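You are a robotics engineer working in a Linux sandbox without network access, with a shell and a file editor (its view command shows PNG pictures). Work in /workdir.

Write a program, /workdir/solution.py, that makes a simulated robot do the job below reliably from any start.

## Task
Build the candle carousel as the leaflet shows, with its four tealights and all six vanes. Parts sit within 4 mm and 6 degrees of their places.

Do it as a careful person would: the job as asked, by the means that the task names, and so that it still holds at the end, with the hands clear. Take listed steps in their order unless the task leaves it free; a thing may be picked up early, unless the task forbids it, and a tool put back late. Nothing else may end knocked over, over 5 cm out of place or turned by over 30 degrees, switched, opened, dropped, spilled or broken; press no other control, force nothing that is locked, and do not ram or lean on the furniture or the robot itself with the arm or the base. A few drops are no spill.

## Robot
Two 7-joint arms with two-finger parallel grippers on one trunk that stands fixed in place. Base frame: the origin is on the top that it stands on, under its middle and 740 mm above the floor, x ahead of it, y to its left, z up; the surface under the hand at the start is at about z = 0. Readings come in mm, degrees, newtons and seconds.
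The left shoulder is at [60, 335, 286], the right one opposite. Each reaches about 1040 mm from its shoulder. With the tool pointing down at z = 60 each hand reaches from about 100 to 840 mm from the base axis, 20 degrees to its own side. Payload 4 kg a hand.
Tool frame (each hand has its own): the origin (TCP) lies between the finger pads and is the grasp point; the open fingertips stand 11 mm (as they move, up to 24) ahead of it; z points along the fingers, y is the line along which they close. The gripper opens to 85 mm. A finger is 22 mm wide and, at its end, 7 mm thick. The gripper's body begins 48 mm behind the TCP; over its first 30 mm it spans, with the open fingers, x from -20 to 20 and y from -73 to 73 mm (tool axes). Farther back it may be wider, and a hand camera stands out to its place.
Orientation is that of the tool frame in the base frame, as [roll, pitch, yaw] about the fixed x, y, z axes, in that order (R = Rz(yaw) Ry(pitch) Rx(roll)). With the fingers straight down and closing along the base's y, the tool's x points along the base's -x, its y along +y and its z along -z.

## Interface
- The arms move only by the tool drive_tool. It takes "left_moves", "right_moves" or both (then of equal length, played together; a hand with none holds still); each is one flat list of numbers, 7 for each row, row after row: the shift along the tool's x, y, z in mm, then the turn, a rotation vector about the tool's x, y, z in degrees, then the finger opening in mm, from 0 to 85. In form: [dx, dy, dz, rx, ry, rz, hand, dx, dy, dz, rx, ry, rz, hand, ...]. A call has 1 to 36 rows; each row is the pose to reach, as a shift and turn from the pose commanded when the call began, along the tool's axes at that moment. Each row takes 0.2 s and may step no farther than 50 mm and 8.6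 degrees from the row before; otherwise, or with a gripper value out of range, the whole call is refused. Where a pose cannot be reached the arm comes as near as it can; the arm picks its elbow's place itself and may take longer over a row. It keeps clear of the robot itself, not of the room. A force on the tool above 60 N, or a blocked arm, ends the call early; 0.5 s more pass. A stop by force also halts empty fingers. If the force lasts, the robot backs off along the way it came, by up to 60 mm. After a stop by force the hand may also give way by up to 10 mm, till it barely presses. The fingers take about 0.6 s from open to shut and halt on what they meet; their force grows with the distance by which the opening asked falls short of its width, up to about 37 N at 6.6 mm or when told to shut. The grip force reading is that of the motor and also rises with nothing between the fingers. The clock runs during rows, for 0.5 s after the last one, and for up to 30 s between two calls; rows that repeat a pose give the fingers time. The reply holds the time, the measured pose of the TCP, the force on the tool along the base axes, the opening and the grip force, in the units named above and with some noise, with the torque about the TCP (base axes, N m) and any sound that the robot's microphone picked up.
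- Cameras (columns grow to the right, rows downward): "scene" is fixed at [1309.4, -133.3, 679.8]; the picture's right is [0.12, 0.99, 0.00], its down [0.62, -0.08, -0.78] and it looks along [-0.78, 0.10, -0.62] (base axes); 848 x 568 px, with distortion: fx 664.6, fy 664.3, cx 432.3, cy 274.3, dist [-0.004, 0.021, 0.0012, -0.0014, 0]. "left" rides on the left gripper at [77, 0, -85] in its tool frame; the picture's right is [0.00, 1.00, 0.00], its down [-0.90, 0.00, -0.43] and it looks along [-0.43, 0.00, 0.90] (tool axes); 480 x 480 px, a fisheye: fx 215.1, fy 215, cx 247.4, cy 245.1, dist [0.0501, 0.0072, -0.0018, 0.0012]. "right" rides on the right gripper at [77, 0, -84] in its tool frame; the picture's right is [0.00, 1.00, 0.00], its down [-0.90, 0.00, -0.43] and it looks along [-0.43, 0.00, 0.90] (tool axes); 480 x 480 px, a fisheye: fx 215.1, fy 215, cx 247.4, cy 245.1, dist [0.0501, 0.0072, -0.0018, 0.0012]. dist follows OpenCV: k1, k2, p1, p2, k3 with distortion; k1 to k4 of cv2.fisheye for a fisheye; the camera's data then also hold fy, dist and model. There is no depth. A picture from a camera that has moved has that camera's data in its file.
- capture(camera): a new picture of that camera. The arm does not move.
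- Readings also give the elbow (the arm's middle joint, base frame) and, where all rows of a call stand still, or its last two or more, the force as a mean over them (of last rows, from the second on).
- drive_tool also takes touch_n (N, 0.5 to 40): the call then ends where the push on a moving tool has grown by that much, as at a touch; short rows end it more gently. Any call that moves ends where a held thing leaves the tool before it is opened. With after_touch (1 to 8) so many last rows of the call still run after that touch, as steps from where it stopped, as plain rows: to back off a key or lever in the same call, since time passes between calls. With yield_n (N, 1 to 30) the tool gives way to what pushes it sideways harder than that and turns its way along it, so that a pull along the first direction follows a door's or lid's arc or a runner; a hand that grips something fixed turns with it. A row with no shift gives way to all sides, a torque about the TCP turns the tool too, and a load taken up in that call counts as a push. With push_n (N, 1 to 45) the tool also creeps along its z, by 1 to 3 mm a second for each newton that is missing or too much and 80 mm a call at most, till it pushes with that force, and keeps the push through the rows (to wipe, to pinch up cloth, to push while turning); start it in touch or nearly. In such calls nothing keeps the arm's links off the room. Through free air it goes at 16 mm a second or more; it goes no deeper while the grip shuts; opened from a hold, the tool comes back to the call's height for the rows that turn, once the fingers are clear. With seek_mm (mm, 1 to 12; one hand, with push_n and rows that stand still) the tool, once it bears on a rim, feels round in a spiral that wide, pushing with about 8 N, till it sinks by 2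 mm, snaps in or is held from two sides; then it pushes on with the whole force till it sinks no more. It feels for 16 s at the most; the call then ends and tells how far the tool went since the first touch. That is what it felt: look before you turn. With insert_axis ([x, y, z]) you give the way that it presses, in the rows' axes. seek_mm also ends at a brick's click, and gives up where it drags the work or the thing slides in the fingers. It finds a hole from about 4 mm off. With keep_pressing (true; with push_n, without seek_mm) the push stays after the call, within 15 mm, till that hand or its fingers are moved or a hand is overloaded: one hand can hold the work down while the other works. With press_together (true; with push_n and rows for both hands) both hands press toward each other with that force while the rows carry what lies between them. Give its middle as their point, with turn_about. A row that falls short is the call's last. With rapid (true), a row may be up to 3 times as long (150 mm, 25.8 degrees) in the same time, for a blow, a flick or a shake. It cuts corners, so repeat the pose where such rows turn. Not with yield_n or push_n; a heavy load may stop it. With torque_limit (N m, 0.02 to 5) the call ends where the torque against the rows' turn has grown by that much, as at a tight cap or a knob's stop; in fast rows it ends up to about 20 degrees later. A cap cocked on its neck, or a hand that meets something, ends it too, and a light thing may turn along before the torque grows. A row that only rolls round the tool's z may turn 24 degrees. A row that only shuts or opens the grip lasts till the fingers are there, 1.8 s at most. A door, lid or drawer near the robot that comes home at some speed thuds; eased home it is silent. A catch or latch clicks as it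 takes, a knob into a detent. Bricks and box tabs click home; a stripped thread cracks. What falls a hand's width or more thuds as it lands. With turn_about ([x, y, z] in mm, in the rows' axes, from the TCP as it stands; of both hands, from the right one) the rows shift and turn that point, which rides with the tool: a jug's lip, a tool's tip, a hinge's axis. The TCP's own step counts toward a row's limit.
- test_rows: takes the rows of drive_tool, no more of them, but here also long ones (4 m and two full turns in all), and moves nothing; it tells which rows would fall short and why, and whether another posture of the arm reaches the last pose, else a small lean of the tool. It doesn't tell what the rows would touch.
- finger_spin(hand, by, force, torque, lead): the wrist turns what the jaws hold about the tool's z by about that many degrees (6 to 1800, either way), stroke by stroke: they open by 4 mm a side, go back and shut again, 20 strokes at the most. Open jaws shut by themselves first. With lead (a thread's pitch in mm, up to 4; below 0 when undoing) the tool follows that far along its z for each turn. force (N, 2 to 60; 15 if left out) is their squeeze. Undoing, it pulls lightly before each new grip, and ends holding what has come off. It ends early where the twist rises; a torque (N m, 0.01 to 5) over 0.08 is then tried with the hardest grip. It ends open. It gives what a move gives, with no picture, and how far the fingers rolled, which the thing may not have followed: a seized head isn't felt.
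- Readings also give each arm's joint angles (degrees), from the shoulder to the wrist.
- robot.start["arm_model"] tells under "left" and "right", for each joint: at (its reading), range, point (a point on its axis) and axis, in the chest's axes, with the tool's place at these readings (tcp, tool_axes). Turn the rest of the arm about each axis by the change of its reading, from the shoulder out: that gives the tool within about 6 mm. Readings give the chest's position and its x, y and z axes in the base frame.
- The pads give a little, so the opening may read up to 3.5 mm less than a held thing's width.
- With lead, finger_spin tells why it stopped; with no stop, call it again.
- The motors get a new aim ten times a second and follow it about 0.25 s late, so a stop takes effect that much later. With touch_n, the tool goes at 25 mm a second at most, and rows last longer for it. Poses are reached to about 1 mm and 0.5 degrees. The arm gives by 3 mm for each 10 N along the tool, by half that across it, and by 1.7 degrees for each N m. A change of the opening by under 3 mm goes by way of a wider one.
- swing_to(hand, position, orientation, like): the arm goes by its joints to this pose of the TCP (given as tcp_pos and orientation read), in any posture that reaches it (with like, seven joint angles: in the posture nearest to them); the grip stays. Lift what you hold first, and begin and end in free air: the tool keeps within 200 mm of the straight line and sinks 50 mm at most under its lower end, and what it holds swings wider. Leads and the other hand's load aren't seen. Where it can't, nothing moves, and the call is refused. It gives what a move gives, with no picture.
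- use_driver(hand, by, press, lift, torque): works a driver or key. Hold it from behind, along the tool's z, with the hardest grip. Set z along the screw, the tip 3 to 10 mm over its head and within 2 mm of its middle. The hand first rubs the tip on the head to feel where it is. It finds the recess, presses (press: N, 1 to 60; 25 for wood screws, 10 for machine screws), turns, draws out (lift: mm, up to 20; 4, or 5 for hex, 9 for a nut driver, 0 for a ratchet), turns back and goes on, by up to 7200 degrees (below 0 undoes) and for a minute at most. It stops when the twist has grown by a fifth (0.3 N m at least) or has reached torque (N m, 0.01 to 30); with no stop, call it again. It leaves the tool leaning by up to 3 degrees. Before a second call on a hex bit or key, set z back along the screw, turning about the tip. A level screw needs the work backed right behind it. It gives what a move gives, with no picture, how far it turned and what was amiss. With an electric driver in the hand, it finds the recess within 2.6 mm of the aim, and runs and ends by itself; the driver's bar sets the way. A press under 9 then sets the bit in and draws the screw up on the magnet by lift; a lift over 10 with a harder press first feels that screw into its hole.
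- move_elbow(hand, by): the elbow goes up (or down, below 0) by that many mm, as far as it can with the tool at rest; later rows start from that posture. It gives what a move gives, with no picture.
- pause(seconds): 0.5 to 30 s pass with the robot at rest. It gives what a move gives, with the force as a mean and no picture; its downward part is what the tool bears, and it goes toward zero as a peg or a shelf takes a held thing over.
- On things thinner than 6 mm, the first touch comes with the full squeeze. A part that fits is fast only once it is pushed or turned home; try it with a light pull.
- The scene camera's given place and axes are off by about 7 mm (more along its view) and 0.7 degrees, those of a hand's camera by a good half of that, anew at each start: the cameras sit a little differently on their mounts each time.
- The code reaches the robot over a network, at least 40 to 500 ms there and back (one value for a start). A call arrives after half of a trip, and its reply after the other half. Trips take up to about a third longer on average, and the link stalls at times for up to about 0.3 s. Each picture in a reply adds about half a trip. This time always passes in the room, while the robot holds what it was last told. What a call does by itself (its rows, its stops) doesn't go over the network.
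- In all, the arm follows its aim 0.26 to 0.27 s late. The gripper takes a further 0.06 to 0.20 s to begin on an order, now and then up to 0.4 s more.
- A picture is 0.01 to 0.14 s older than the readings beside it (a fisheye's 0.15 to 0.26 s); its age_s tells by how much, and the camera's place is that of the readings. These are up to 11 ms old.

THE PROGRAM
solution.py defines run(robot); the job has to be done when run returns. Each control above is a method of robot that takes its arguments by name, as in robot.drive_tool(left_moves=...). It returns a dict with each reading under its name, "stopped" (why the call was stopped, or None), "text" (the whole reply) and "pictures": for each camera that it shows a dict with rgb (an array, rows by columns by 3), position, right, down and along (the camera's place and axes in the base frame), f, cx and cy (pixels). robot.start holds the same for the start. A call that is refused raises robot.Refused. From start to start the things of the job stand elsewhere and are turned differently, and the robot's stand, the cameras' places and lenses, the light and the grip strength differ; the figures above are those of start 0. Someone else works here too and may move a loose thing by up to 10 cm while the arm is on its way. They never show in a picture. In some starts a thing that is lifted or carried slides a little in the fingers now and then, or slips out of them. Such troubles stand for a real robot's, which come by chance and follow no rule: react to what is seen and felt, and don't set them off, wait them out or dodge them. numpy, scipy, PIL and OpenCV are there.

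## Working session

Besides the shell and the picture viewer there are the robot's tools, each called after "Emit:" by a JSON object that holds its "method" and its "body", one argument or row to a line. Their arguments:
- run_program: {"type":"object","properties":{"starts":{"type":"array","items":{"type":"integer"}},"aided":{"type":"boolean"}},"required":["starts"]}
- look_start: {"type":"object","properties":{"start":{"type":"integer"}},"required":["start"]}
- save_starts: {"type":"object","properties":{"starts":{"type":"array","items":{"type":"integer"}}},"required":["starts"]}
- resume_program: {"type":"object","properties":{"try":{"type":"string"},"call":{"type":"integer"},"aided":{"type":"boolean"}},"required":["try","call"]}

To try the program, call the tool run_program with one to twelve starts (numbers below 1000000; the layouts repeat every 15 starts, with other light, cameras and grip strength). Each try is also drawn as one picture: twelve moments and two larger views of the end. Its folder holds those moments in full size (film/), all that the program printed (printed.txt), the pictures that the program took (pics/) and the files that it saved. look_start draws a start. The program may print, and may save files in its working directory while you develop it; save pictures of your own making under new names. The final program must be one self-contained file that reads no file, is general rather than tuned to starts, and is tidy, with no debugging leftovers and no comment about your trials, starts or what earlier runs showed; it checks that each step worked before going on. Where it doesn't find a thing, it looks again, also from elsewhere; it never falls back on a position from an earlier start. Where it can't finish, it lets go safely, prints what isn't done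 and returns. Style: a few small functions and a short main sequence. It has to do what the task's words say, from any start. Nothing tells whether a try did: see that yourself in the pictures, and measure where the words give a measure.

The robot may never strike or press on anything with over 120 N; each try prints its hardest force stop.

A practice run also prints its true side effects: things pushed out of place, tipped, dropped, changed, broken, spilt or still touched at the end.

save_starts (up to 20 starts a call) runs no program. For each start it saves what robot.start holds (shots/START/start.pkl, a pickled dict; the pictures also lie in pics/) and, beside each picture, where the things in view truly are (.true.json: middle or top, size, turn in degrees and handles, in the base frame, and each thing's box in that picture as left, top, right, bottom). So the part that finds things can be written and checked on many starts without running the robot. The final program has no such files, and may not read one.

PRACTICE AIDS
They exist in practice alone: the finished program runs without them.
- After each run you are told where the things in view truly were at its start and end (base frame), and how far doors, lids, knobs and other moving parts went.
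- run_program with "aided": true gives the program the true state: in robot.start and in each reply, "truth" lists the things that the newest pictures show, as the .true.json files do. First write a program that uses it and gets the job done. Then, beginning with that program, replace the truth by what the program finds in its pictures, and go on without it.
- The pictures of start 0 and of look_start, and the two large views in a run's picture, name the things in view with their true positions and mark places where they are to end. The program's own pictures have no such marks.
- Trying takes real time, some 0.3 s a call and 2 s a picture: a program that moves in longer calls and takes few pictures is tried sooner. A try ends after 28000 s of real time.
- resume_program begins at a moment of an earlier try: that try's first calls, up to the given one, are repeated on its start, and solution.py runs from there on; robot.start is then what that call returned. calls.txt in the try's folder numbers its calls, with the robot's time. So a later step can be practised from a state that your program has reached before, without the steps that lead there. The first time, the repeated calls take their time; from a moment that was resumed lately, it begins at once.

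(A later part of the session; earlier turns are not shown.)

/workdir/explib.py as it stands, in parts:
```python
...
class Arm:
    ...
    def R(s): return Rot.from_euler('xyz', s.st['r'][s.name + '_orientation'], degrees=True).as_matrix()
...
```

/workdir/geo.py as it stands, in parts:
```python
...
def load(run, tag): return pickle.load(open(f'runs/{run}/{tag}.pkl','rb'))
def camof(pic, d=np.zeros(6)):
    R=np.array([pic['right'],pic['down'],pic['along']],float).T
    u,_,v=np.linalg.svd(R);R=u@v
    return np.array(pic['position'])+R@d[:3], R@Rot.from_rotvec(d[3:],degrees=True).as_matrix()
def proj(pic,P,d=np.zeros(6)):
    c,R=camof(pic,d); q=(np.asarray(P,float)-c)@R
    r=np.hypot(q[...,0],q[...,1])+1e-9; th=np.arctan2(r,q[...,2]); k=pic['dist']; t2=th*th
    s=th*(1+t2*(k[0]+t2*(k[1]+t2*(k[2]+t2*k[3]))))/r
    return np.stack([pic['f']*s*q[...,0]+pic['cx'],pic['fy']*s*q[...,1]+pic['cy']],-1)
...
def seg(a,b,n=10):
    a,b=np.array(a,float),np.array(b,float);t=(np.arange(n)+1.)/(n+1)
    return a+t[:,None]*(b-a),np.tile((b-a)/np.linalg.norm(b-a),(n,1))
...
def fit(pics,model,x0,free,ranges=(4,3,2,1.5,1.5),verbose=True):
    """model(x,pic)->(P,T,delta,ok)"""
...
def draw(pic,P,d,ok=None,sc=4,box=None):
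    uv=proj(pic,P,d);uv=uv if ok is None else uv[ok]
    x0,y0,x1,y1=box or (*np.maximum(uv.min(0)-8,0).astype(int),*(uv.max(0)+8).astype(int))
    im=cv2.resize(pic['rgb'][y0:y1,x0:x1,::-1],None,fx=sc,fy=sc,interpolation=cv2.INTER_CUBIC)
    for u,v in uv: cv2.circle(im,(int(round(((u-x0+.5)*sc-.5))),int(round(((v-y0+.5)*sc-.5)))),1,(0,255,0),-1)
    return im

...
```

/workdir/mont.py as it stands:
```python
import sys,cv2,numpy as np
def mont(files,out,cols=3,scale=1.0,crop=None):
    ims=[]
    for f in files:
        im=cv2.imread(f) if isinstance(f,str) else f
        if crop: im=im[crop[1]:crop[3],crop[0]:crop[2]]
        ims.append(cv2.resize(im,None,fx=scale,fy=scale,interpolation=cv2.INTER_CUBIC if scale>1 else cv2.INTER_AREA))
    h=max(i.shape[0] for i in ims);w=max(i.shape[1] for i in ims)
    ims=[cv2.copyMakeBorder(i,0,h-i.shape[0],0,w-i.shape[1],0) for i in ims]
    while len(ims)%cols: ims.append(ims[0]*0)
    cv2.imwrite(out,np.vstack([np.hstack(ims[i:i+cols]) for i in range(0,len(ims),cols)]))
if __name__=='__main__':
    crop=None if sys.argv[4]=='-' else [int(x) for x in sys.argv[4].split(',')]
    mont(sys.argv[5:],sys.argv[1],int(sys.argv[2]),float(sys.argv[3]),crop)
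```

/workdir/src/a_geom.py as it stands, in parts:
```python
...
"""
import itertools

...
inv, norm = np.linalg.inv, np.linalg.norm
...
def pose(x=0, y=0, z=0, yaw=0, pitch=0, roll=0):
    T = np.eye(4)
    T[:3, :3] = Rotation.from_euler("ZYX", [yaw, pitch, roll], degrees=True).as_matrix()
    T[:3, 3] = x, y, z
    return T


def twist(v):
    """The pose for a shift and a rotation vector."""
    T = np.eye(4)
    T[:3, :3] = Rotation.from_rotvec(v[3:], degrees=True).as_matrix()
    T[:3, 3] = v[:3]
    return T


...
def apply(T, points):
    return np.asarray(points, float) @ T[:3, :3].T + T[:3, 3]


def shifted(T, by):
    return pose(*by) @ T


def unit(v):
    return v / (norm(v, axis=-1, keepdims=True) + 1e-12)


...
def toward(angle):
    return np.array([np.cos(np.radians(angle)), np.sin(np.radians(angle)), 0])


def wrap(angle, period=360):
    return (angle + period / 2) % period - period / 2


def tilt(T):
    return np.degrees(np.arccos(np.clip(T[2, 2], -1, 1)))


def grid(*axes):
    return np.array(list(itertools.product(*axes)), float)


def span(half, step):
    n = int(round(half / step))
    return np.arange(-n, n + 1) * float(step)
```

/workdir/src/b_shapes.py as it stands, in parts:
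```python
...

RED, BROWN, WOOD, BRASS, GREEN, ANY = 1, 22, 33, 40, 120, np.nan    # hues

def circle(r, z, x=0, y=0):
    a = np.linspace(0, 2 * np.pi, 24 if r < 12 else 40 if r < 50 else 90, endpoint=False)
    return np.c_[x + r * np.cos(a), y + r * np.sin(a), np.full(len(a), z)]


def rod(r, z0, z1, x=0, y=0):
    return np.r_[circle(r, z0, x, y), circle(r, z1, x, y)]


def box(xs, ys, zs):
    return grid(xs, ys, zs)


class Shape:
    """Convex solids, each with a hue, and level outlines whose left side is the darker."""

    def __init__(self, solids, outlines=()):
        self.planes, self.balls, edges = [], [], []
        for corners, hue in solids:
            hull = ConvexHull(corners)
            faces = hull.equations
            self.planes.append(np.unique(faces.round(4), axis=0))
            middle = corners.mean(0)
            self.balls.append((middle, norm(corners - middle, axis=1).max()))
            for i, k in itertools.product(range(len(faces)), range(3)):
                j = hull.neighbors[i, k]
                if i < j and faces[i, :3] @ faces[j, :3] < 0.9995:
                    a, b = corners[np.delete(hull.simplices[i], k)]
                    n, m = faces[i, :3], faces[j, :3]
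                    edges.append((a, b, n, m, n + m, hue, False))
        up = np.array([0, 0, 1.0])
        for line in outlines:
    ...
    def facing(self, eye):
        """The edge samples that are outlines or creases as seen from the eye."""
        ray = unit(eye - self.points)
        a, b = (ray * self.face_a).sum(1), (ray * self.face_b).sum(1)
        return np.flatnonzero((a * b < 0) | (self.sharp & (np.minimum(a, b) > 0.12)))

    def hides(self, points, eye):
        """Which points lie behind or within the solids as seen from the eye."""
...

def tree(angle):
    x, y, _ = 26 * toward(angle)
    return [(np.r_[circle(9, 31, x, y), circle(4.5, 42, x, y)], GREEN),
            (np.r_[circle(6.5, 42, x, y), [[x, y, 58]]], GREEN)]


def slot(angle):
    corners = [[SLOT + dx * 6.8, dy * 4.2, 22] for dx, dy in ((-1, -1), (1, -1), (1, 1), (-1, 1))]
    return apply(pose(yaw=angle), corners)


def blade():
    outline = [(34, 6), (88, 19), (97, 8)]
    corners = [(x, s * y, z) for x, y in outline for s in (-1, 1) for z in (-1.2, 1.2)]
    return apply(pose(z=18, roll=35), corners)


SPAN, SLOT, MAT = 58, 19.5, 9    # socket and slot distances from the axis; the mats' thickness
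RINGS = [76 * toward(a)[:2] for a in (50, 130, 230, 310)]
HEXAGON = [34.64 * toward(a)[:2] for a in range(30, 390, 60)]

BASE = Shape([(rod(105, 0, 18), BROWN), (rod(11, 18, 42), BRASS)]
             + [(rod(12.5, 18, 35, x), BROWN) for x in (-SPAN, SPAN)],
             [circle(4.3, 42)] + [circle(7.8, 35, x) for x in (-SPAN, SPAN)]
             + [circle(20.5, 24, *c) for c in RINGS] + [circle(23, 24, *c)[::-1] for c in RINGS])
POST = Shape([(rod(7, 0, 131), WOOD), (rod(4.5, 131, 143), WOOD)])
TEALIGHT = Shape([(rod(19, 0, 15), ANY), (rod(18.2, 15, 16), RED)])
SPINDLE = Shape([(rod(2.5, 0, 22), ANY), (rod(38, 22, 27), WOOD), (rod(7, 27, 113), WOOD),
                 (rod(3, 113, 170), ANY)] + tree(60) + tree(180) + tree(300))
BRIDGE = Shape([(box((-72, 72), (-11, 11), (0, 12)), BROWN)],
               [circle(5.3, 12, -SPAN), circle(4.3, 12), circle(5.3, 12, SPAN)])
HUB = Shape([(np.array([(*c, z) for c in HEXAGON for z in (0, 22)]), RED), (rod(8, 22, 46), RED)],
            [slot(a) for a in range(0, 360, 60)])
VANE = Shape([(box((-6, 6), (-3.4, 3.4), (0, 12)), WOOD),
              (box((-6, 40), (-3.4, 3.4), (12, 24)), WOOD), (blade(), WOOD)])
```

View /workdir/v/a.png

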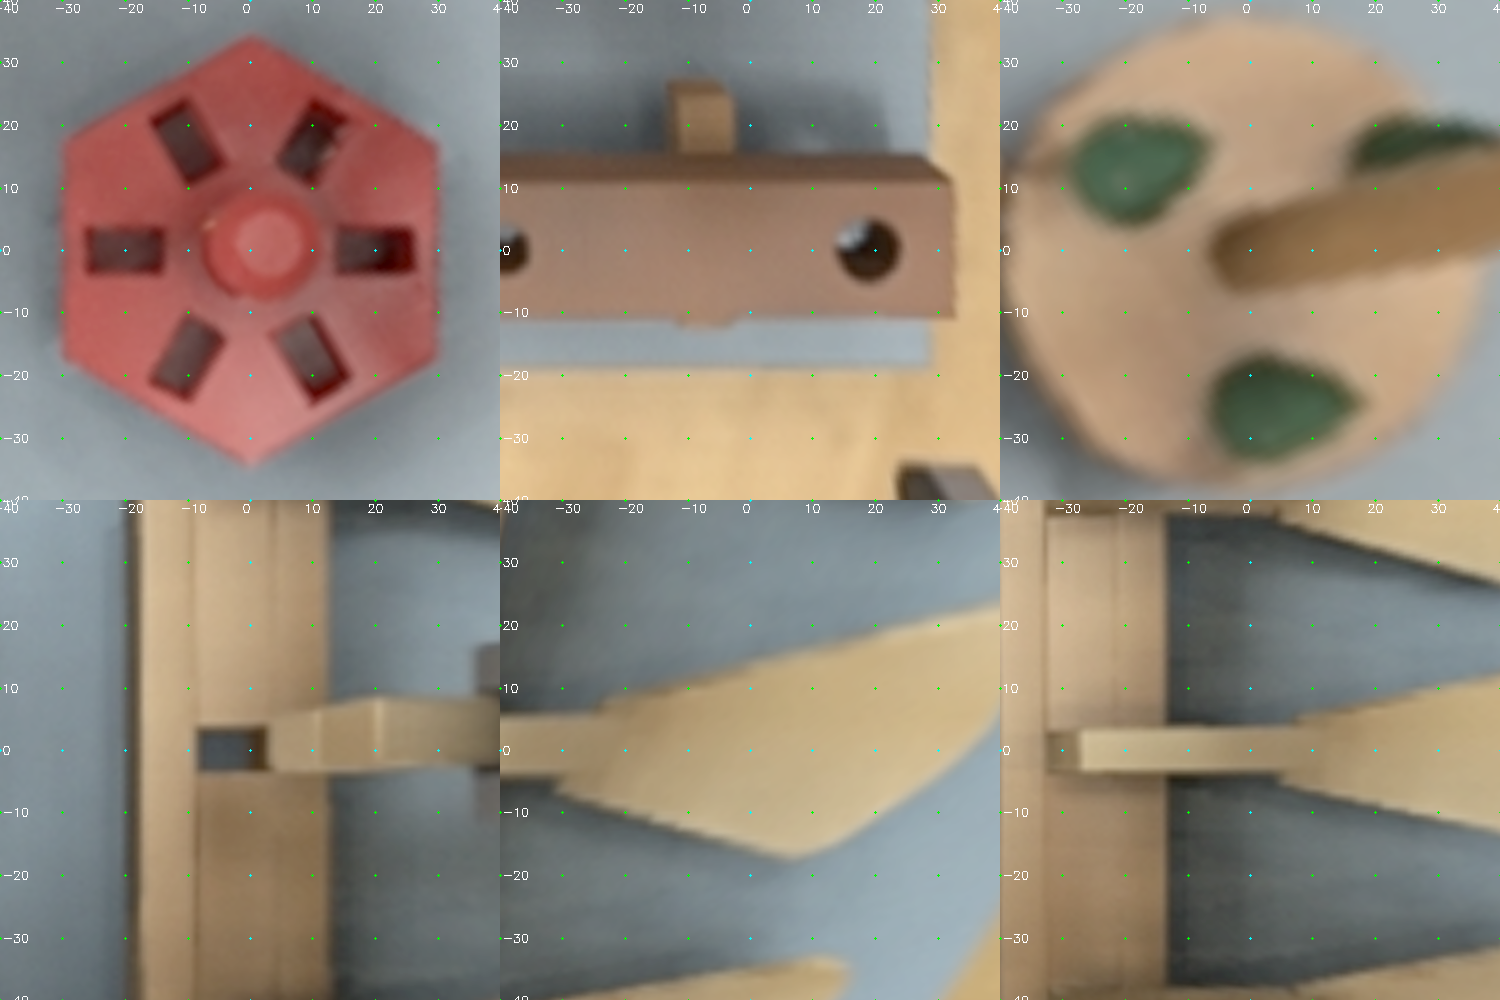

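```bash
cd /workdir; cat > src/c_vision.py <<'EOF'
# ------------------------------------------------------------------ vision

class Body:
    """A shape at a pose. A fit may move it by about `give`, along and about the axes of `frame`."""

    def __init__(self, shape, T, give=(0,) * 6, frame=None):
        self.shape, self.T, self.give = shape, T, np.array(give, float)
        self.frame = pose(*T[:3, 3]) if frame is None else frame
        self.support = 0.0

    def moved(self, v):
        return self.frame @ twist(v) @ inv(self.frame) @ self.T


class View:
    """A picture of a fisheye hand camera, with the camera's pose."""

    def __init__(self, picture, hand, mount):
        self.hand, self.lens = hand, picture
        u, _, v = np.linalg.svd(np.array([picture[k] for k in ("right", "down", "along")]).T)
        self.T = pose(*picture["position"])
        self.T[:3, :3] = u @ v
        self.T = self.T @ mount
        self.rgb = np.asarray(picture["rgb"], np.float32)
        self.hsv = cv2.cvtColor(cv2.GaussianBlur(self.rgb, (0, 0), 0.7) / 255, cv2.COLOR_RGB2HSV)
        self.grippers, self.maps = [], {}

    @property
    def eye(self):
        return self.T[:3, 3]

    def project(self, points, T=None):
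        T = self.T if T is None else T
        q = (points - T[:3, 3]) @ T[:3, :3]
        r = np.hypot(q[..., 0], q[..., 1]) + 1e-9
        angle = np.arctan2(r, q[..., 2])
        scale = angle * np.polyval([*self.lens["dist"][::-1], 1], np.minimum(angle, 1.4) ** 2) / r
        return np.stack([self.lens["f"] * scale * q[..., 0] + self.lens["cx"],
                         self.lens["fy"] * scale * q[..., 1] + self.lens["cy"]], -1)

    def inside(self, uv):
        size = np.array(self.rgb.shape[1::-1])
        return norm(uv - size / 2, axis=-1) < size.min() / 2 - 4

    def at(self, image, uv):
        u, v = np.moveaxis(np.rint(uv).astype(int), -1, 0)
        return image[v.clip(0, image.shape[0] - 1), u.clip(0, image.shape[1] - 1)]

    def likeness(self, uv, hue):
        """How well the pixels' colour matches a hue, from 0 to 1."""
        h, s, _ = np.moveaxis(self.at(self.hsv, uv), -1, 0)
        width = np.where(hue == GREEN, 55, 13)
        like = np.exp(-(wrap(h - hue) / width) ** 2) * np.clip(s / 0.12 - 1, 0, 1)
        return np.where(np.isnan(hue), 1, like)

    def grain(self, blur):
        """Per pixel, the direction of the nearest edge as a double-angle vector, up to length 1."""
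        if blur not in self.maps:
            image = cv2.GaussianBlur(np.log(self.rgb + 30), (0, 0), 0.6)
            gx, gy = (cv2.Sobel(image, cv2.CV_32F, i, 1 - i, scale=1 / 8) for i in (1, 0))
            xx, yy, xy = (cv2.GaussianBlur((a * b).sum(2), (0, 0), blur)
                          for a, b in ((gx, gx), (gy, gy), (gx, gy)))
            self.maps[blur] = np.dstack([xx - yy, 2 * xy]) / (xx + yy + 0.004)[..., None]
        return self.maps[blur]

    def samples(self, shape, T, others=()):
        """The visible edge samples of a shape: indices, pixels and outward normals."""
        eye = apply(inv(T), self.eye)
        index = shape.facing(eye)
        index = index[~shape.hides(shape.points[index], eye)]
        for other in [*others, *self.grippers]:
            back = inv(other.T)
            index = index[~other.shape.hides(apply(back @ T, shape.points[index]),
                                             apply(back, self.eye))]
        uv, ahead, out = (self.project(apply(T, shape.points[index] + 0.1 * d))
                          for d in (0, shape.along[index], shape.outward[index]))
        normal = unit(ahead - uv)[:, ::-1] * [1, -1]
        normal *= np.where(((out - uv) * normal).sum(1) < 0, -1, 1)[:, None]
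        keep = self.inside(uv)
        return index[keep], uv[keep], normal[keep]

    def edges(self, shape, index, uv, normal, reach):
        """For each sample, the best edge along its normal: offset in pixels and quality."""
        steps = span(reach + 1, 0.25)
        profile = 0
        for side in (-0.8, 0, 0.8):
            q = (uv + side * normal[:, ::-1] * [1, -1])[:, None] + steps[:, None] * normal[:, None]
            profile += cv2.remap(self.rgb, q.astype(np.float32), None, cv2.INTER_CUBIC) / 3
        change, steps = profile[:, 4:] - profile[:, :-4], steps[2:-2]
        rise = np.where(shape.drawn[index, None], np.maximum(change @ [0.7, 0.7, 0.1], 0),
                        norm(change, axis=2))
        contrast = rise / (profile[:, 2:-2].mean(2) + 30)
        within = uv[:, None] + (steps[:, None] - 1.5) * normal[:, None]
        quality = (contrast ** 2 / (contrast ** 2 + 0.1 ** 2)
                   * (0.15 + 0.85 * self.likeness(within, shape.hue[index, None])))
        peak = (rise[:, 1:-1] >= rise[:, :-2]) & (rise[:, 1:-1] > rise[:, 2:])
        best = (peak * (quality * np.exp(-0.7 * (steps / reach) ** 2))[:, 1:-1]).argmax(1) + 1
        rows = np.arange(len(uv))
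        a, b, c = (rise[rows, best + k] for k in (-1, 0, 1))
        fine = np.clip(0.5 * (a - c) / np.minimum(a - 2 * b + c, -1e-6), -1, 1)
        return steps[best] + 0.25 * fine, quality[rows, best] * peak[rows, best - 1]


def match(views, shape, T, shifts, others=(), blur=1.2):
    """How well the shape's edges lie on the pictures' edges, for each shift of the pose."""
    total, count = np.zeros(len(shifts)), 0
    for view in views:
        index, _, normal = view.samples(shape, T, others)
        every = max(1, len(index) // 70)
        index, normal = index[::every], normal[::every]
        uv = view.project(apply(T, shape.points[index]) + shifts[:, None])
        double = np.c_[normal[:, 0] ** 2 - normal[:, 1] ** 2, 2 * normal.prod(1)]
        score = (view.at(view.grain(blur), uv) * double).sum(2).clip(0, 1)
        colour = view.likeness(uv - (1 + blur) * normal, shape.hue[index])
        total += (score * (0.15 + 0.85 * colour)).sum(1) * every
        count += len(index) * every
    return total / (count + 10)


def search(views, body, others=()):
    """Moves the body to the best of a grid of poses within its give."""
    halves = np.where(body.give >= 2, 2 * body.give, 0)
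    shifts = grid(*(span(h, 1.6) for h in halves[:3]))
    best = (-1, None)
    for turn in grid(*(span(h, 2) for h in halves[3:])):
        T = body.moved(np.r_[0, 0, 0, turn])
        scores = match(views, body.shape, T, shifts @ body.frame[:3, :3].T, others)
        scores -= 0.0004 * (norm(shifts, axis=1) + norm(turn))
        if scores.max() > best[0]:
            best = (scores.max(), np.r_[shifts[scores.argmax()], turn])
    body.T = body.moved(best[1])


def refine(views, bodies, others=(), camera_give=None, reaches=(2.5, 2, 1.5, 1.2, 1.2)):
    """Fits the bodies' poses to the edges, and with camera_give also each hand's camera.

    Sets each body's support, the share of its edges that were found. Returns the cameras'
    corrections by hand.
    """
    hands = sorted({view.hand for view in views})
    give = np.concatenate([b.give for b in bodies] + [camera_give or (0,) * 6] * len(hands))
    x = np.zeros((len(bodies) + len(hands), 6))
    starts = [Body(b.shape, b.T, frame=b.frame) for b in bodies]
    cameras = [view.T for view in views]
    for reach in reaches:
        J, misses, weights, found = [], [], [], np.zeros((len(bodies), 2))
        for (view, camera), (i, body) in itertools.product(zip(views, cameras), enumerate(bodies)):
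            rest = [b for b in [*bodies, *others] if b is not body]
            index, uv, normal = view.samples(body.shape, body.T, rest)
            if len(index) == 0:
                continue
            miss, quality = view.edges(body.shape, index, uv, normal, reach)
            found[i] += (np.minimum(1, 2 * quality) * (abs(miss) < 0.9)).sum(), len(index)
            points, j = body.shape.points[index], len(bodies) + hands.index(view.hand)
            rows = np.zeros((len(index), *x.shape))
            for k, step in enumerate(0.01 * np.eye(6)):
                by_body = view.project(apply(starts[i].moved(x[i] + step), points))
                by_camera = view.project(apply(body.T, points), camera @ twist(x[j] + step))
                rows[:, i, k], rows[:, j, k] = (100 * ((q - uv) * normal).sum(1)
                                                for q in (by_body, by_camera))
            J.append(rows.reshape(len(index), -1) * give)
            misses.append(miss)
            weights.append(quality)
        if not J:
            break
        J, miss, quality = np.vstack(J), np.concatenate(misses), np.concatenate(weights)
        known, step = x.ravel() / np.maximum(give, 1e-9), np.zeros(len(give))
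        for _ in range(6):
            w = quality / (1 + ((miss - J @ step) / (0.35 * reach)) ** 2) ** 2
            step = np.linalg.solve(J.T * w @ J + np.eye(len(give)), J.T @ (w * miss) - known)
        x += (step * give).reshape(x.shape)
        for body, start, v, (good, seen) in zip(bodies, starts, x, found):
            body.T, body.support = start.moved(v), good / (seen + 3)
        for view, camera in zip(views, cameras):
            view.T = camera @ twist(x[len(bodies) + hands.index(view.hand)])
    return {hand: twist(v) for hand, v in zip(hands, x[len(bodies):])}


EOF
cat > dev.py <<'EOF'
# loads the program's pieces for offline work
import glob,pickle,cv2,numpy as np
for f in sorted(glob.glob('/workdir/src/[a-y]_*.py')): exec(compile(open(f).read(),f,'exec'))
from mont import mont
np.set_printoptions(suppress=True,precision=2,linewidth=160)
def ppose(T): return '(%.2f %.2f %.2f | %.1f %.1f %.1f)'%(*T[:3,3],*Rotation.from_matrix(T[:3,:3]).as_euler('ZYX',degrees=True))
def overlay(view,bodies,others=(),sc=4,pad=10,size=None):
    pts=[]
    for b in bodies:
        i,uv,n=view.samples(b.shape,b.T,[o for o in [*bodies,*others] if o is not b])
        if len(i):
            m,q=view.edges(b.shape,i,uv,n,1.2);pts+=list(zip(uv,np.minimum(1,2*q)*(abs(m)<.9)))
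    uv=np.array([p for p,_ in pts]) if pts else np.array([[0,0],[479,479]])
    x0,y0=np.maximum(uv.min(0)-pad,0).astype(int);x1,y1=np.minimum(uv.max(0)+pad,480).astype(int)
    if size: sc=size/max(x1-x0,y1-y0)
    im=cv2.resize(view.rgb[y0:y1,x0:x1,::-1].astype(np.uint8),None,fx=sc,fy=sc,interpolation=cv2.INTER_CUBIC)
    im=(255*(im/255.)**0.8).astype(np.uint8)
    for (u,v),q in pts: cv2.circle(im,(int(round((u-x0+.5)*sc-.5)),int(round((v-y0+.5)*sc-.5))),1,(0,255,0) if q>.5 else (255,0,255),-1)
    return im
EOF
cat > m_vane.py <<'EOF'
from geo import *
from mont import mont
xb=pickle.load(open('xb.pkl','rb'));D=np.array([xb['r'+str(i)] for i in range(6)])
pics=[load('002_start0',t) for t in('vane_a','vane_b','vane_c','vane_d','tea_a')]
def model(x,p):
    L=[];w=x['w']
    S=[((-6,-w,24),(x['L'],-w,24),8),((-6,w,24),(x['L'],w,24),8),((-6,-w,24),(-6,w,24),3),((x['L'],-w,24),(x['L'],w,24),3),((15,-w,x['zb']),(32,-w,x['zb']),4),((15,w,x['zb']),(32,w,x['zb']),4)]
    Rb=Rot.from_euler('x',x['roll'],degrees=True).as_matrix();B=lambda a,b:Rb@[a,b,0]+[0,x['by'],x['bz']]
    for s in(-1,1): S+=[(B(42,s*x['y0']),B(x['x1'],s*x['y1']),10),(B(x['x1'],s*x['y1']),B(x['x2'],s*x['y2']),4)]
    S+=[(B(x['x2'],-x['y2']),B(x['x2'],x['y2']),3)]
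    P0=np.concatenate([seg(*s)[0] for s in S]);T0=np.concatenate([seg(*s)[1] for s in S])
    Rz=Rot.from_euler('z',x['yaw'],degrees=True).as_matrix();R=Rz@Rot.from_euler('y',x['pitch'],degrees=True).as_matrix()
    P=np.concatenate([P0@R.T+[x['x'],x['y'],x['z']]+Rz@[0,46*k,0] for k in range(-3,3)]);T=np.tile(T0@R.T,(6,1))
    uv=proj(p,P,D);ok=~((uv[:,1]>272)&(abs(uv[:,0]-247)>65))&(uv[:,1]<370)
    c,_=camof(p,D);side=np.tile(np.r_[np.zeros(22),-np.ones(4),np.ones(4),np.zeros(31)],6);ok&=(side==0)|(side*((c-P)@Rz[:,1])>25)
    return P,T,D,ok,np.zeros(len(P))
x=dict(x=773-47*.809,y=-275.5+47*.588,z=13,yaw=-35.6,pitch=3.5,w=3.3,L=40,zb=12,roll=35,by=0,bz=18,y0=8,x1=86,y1=19,x2=97,y2=8)
x=fit(pics,model,x,['x','y','z','yaw','roll','x1','x2'],(4,3,3))
x=fit(pics,model,x,list(x),(3,2,2,1.5,1.5,1.2))
mont([draw(p,*[model(x,p)[i] for i in(0,2,3)],sc=3) for p in (pics[1],pics[3])],'v/a.png',2)
EOF
python3 m_vane.py
```

```text
{'x': 734.8, 'y': -247.94, 'z': 11.83, 'yaw': -35.78, 'roll': 25.82, 'x1': 88.51, 'x2': 99.08} med 0.352 1280
{'x': 735.01, 'y': -248.18, 'z': 11.65, 'yaw': -35.75, 'pitch': 2.88, 'w': 3.46, 'L': 35.6, 'zb': 11.56, 'roll': 25.17, 'by': 0.04, 'bz': 17.62, 'y0': 8.54, 'x1': 89.34, 'y1': 18.65, 'x2': 99.14, 'y2': 4.51} med 0.269 1315
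```

View /workdir/v/a.png

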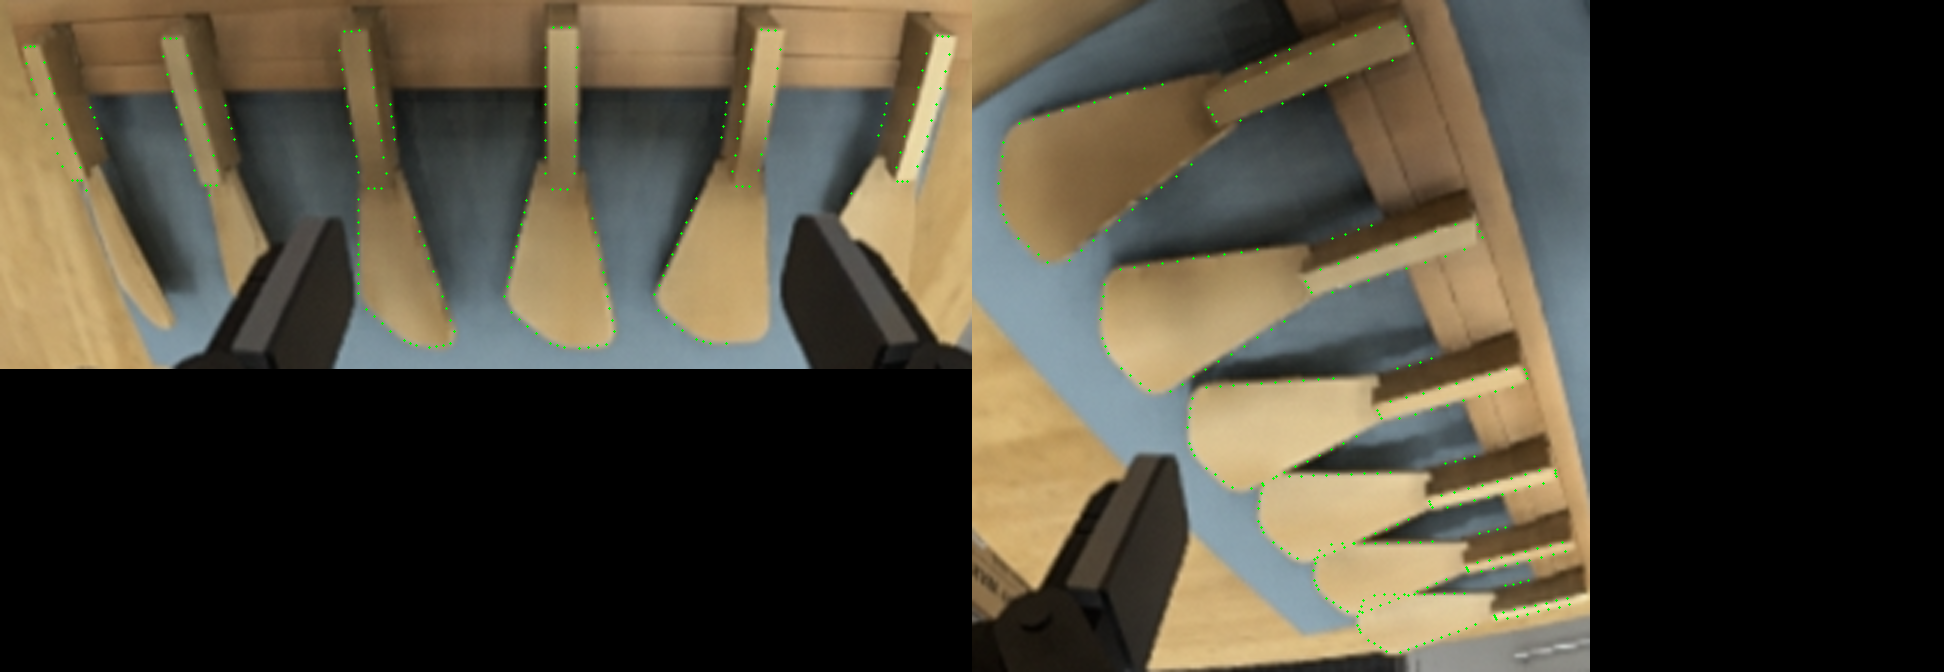

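```bash
cd /workdir; python3 - <<'EOF'
s=open('src/b_shapes.py').read()
i=s.index("def tree(angle)")
s=s[:i]+'''def slot(angle):
    corners = [[SLOT + dx * 6.3, dy * 3.8, 22] for dx, dy in ((-1, -1), (1, -1), (1, 1), (-1, 1))]
    return apply(pose(yaw=angle), corners)


def blade():
    outline = [(32, 6), (89, 18), (95.5, 11), (98, 3)]
    corners = [(x, s * y, z) for x, y in outline for s in (-1, 1) for z in (-1.2, 1.2)]
    return apply(pose(z=18, roll=25), corners)


def fingertip(opening):
    """How far the fingertips stand ahead of the TCP."""
    return np.sqrt(57 ** 2 - (opening / 2 - 6) ** 2) - 33


@functools.lru_cache(None)
def gripper(opening, with_camera=True):
    tip, y = fingertip(opening), opening / 2
    solids = [box((-20, 20), (-40, 40), (-78, -48)), rod(46, -310, -90),
              box((-66, -38), (-16, 16), (-115, -82))]
    for side in ([1, 1, 1], [1, -1, 1]):
        solids.append(np.r_[box((-11.5, 11.5), (y, y + 8), [tip + 0.5]),
                            box((-11.5, 11.5), (y, y + 15), [tip - 38])] * side)
        solids.append(np.r_[box((-19, 19), (y + 1, y + 30), [tip - 33]),
                            box((-20, 20), (6, 54 + y / 2), (-78, -55))] * side)
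    if with_camera:
        solids.append(box((58, 104), (-18, 18), (-125, -76)))
    return Shape([(corners, ANY) for corners in solids])


SPAN, SLOT, MAT = 58, 20, 9    # socket and slot distances from the axis; the mats' thickness
RINGS = [76 * toward(a)[:2] for a in (50, 130, 230, 310)]
HEXAGON = [34.64 * toward(a)[:2] for a in range(30, 390, 60)]

BASE = Shape([(rod(105, 0, 18), BROWN), (rod(11, 18, 42), BRASS)]
             + [(rod(12.5, 18, 35, x), BROWN) for x in (-SPAN, SPAN)],
             [circle(4.3, 42)] + [circle(7.8, 35, x) for x in (-SPAN, SPAN)]
             + [circle(20.5, 24, *c) for c in RINGS] + [circle(23, 24, *c)[::-1] for c in RINGS],
             name="base", probe=(0, 40, 18), period=180)
POST = Shape([(rod(7, 0, 131), WOOD), (rod(4.5, 131, 143), WOOD)],
             name="post", probe=(0, 0, 70))
TEALIGHT = Shape([(rod(19, 0, 15), ANY), (rod(18.4, 15, 16), RED)],
                 name="tealight", probe=(8, 0, 16))
SPINDLE = Shape([(rod(2.5, 0, 22), ANY), (rod(38, 22, 27), WOOD), (rod(7, 27, 113), WOOD),
                 (rod(3, 113, 170), ANY)],
                name="spindle", probe=(0, 0, 90))
BRIDGE = Shape([(box((-72, 72), (-11, 11), (0, 12)), BROWN)],
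               [circle(5, 12, -SPAN), circle(4, 12), circle(5, 12, SPAN)],
               name="bridge", probe=(20, 0, 12), period=180)
HUB = Shape([(np.array([(*c, z) for c in HEXAGON for z in (0, 22)]), RED),
             (np.r_[rod(8, 22, 43), circle(5, 46)], RED)],
            [slot(a) for a in range(0, 360, 60)],
            name="hub", probe=(0, 0, 46), period=60)
VANE = Shape([(box((-6, 6), (-3.5, 3.5), (0, 12)), WOOD),
              (box((-6, 36), (-3.5, 3.5), (12, 24)), WOOD), (blade(), WOOD)],
             name="vane", probe=(70, 0, 19), period=360)


'''
s=s.replace('''    """Convex solids, each with a hue, and level outlines whose left side is the darker."""

    def __init__(self, solids, outlines=()):
''','''    """Convex solids, each with a hue, and level outlines whose left side is the darker.

    The probe is a point that shows the shape's main hue. The shape looks the same after a
    turn by its period about z; a round one has none.
    """

    def __init__(self, solids, outlines=(), name="", probe=(0, 0, 0), period=0):
        self.name, self.probe, self.period = name, probe, period
        self.main_hue = next((hue for _, hue in solids if not np.isnan(hue)), ANY)
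''')
s=s.replace("RED, BROWN, WOOD, BRASS, GREEN, ANY = 1, 22, 33, 40, 120, np.nan","RED, BROWN, WOOD, BRASS, ANY = 1, 22, 33, 40, np.nan")
open('src/b_shapes.py','w').write(s)
s=open('src/a_geom.py').read().replace("import itertools","import functools\nimport itertools");open('src/a_geom.py','w').write(s)
s=open('src/c_vision.py').read()
s=s.replace("        width = np.where(hue == GREEN, 55, 13)\n","").replace("/ width) ** 2)","/ 13) ** 2)")
s+='''def find(views, shape, rests, centre, radius, others=(), count=1, least=0.55):
    """Searches round a point for a shape in any of its resting poses, turned any way.

    Returns up to count fitted bodies that stand apart, the best supported first.
    """
    guesses = []
    for rest in rests:
        period = shape.period if tilt(rest) < 45 else 360
        probe = apply(rest, shape.probe)
        spots = grid(span(radius, 4), span(radius, 4), [probe[2]])
        spots = spots[norm(spots[:, :2], axis=1) <= radius] + [*centre[:2], 0]
        shown = [v.likeness(uv, shape.main_hue) * v.inside(uv)
                 for v in views for uv in [v.project(spots)]]
        spots = spots[np.max(shown, axis=0) > 0.4]
        _, cells = np.unique(spots[:, :2] // 90, axis=0, return_inverse=True)
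        for cell, yaw in itertools.product(np.unique(cells), range(0, period or 1, 5)):
            group = spots[cells == cell]
            middle = group.mean(0)
            T = pose(*middle, yaw) @ pose(*-probe) @ rest
            scores = match(views, shape, T, group - middle, others, blur=1.8)
            guesses += [(scores[i], shifted(T, group[i] - middle))
                        for i in np.argsort(-scores)[:6 * count]]
    found, tried = [], []
    for _, T in sorted(guesses, key=lambda guess: -guess[0]):
        if len(tried) >= 2 * count + 4:
            break
        if all(norm(apply(T, shape.probe) - other) > 20 for other in tried):
            tried.append(apply(T, shape.probe))
            body = Body(shape, T, resting(shape, T), pose(*tried[-1]))
            search(views, body, others)
            refine(views, [body], others)
            found.append(body)
    kept = []
    for body in sorted(found, key=lambda b: -b.support):
        if body.support >= least and all(apart(body, other) > 20 for other in kept):
            kept.append(body)
    return kept[:count]


def resting(shape, T, by=3):
    """The give of a thing that lies on a level surface."""
    return by, by, 1, 0.3, 0.3, by if shape.period or tilt(T) > 45 else 0


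def apart(a, b):
    return norm(apply(a.T, a.shape.probe) - apply(b.T, b.shape.probe))


'''
open('src/c_vision.py','w').write(s)
EOF
cat > t_find.py <<'EOF'
from dev import *
import time,json
xb=pickle.load(open('xb.pkl','rb'));M={h:twist(np.array([xb[h[0]+str(i)] for i in range(6)])) for h in('left','right')}
def view(run,tag,h,w=85):
    p=pickle.load(open(f'runs/{run}/{tag}.pkl','rb'));v=View(p,h,M[h]);T=np.eye(4);T[:3,:3]=p['R'];T[:3,3]=p['tcp'];v.grippers=[Body(gripper(w,False),T)];v.tool=T;return v
ims=[]
def go(vs,shape,rest,c,r,n):
    t=time.time();f=find(vs,shape,[rest],c,r,count=n+1,least=0.2);print(shape.name,'%.1fs'%(time.time()-t),[(ppose(b.T),round(b.support,2)) for b in f]);return f[:n]
v=[view('002_start0','posts_a','left'),view('002_start0','hub_a','left')]
B=go(v,HUB,pose(z=9),(300,200),400,1)+go(v,BRIDGE,pose(z=21),(300,200),300,1)+go(v,SPINDLE,pose(z=11),(290,283),260,1)+go(v,POST,pose(z=9),(290,283),260,2)
ims.append(overlay(v[0],B,size=700))
v=[view('002_start0','vane_a','right')]
B=go(v,TEALIGHT,pose(z=9),(600,-200),400,4)+go(v,VANE,pose(z=11.8,pitch=3),(670,-230),220,6)
ims.append(overlay(v[0],B,size=700))
mont(ims,'v/a.png',2)
for i in range(15):
    s=pickle.load(open(f'shots/{i}/start.pkl','rb'));v=View(s['pictures']['left'],'left',np.eye(4));v.grippers=[Body(gripper(85,False),pose(*s['left_tcp_pos'],*s['left_orientation'][::-1]))]
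    if i%3==0: go([v],BASE,pose(),(450,0),400,1)
EOF
python3 t_find.py
```

```text
hub 0.9s [('(289.94 281.74 8.59 | 30.1 0.0 -0.0)', np.float64(0.92)), ('(264.25 282.65 9.01 | 27.5 -0.0 -0.0)', np.float64(0.29))]
bridge 8.9s [('(370.22 218.30 20.96 | 59.9 0.0 -0.0)', np.float64(0.95)), ('(341.39 167.77 20.73 | 60.1 0.0 -0.0)', np.float64(0.61))]
spindle 0.5s [('(226.92 133.10 10.49 | -0.0 0.0 -0.0)', np.float64(0.76)), ('(331.84 54.09 10.94 | -0.0 -0.0 0.0)', np.float64(0.36))]
post 0.4s [('(183.77 238.41 8.62 | -0.0 0.0 -0.1)', np.float64(0.8)), ('(146.83 173.64 8.95 | 0.0 -0.1 -0.1)', np.float64(0.75)), ('(397.11 344.99 9.01 | -0.0 -0.0 0.0)', np.float64(0.58))]
tealight 0.1s [('(730.26 -142.83 9.05 | -0.0 -0.0 0.0)', np.float64(0.94)), ('(607.60 -314.68 8.94 | 0.0 0.0 0.0)', np.float64(0.94)), ('(689.69 -200.62 9.01 | -0.0 -0.0 0.0)', np.float64(0.94)), ('(648.71 -257.50 8.92 | 0.0 0.0 0.0)', np.float64(0.93))]
vane 6.7s [('(787.61 -172.05 11.92 | -35.9 3.0 -0.0)', np.float64(0.82)), ('(761.72 -210.12 11.72 | -36.0 3.0 -0.0)', np.float64(0.8)), ('(735.52 -248.04 11.65 | -36.2 3.0 0.0)', np.float64(0.78)), ('(681.30 -323.09 11.76 | -35.8 3.0 0.0)', np.float64(0.73)), ('(707.81 -285.68 11.75 | -35.0 3.0 -0.0)', np.float64(0.68)), ('(653.09 -359.40 11.83 | -36.2 3.0 0.0)', np.float64(0.63)), ('(730.22 -230.31 11.78 | 47.2 3.0 -0.0)', np.float64(0.54))]
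base 8.1s [('(492.64 14.74 2.12 | 144.1 0.2 -0.1)', np.float64(0.94)), ('(492.71 14.46 1.59 | 43.7 0.0 -0.2)', np.float64(0.6))]
base 10.0s [('(466.20 7.77 -1.30 | 161.7 -0.1 0.0)', np.float64(0.91)), ('(465.76 7.96 -1.40 | 81.8 -0.1 0.2)', np.float64(0.57))]
base 10.9s [('(540.43 15.79 0.26 | 136.1 -0.1 -0.0)', np.float64(0.74)), ('(540.43 15.70 0.23 | 35.9 0.0 0.1)', np.float64(0.52))]
base 9.9s [('(472.99 33.42 -1.63 | 162.2 -0.1 0.0)', np.float64(0.95)), ('(472.75 33.75 -1.44 | 82.2 -0.0 0.2)', np.float64(0.59))]
base 8.4s [('(497.87 -4.13 1.56 | 165.4 0.2 0.0)', np.float64(0.94)), ('(497.97 -4.33 1.48 | 85.1 0.1 -0.1)', np.float64(0.6))]
```

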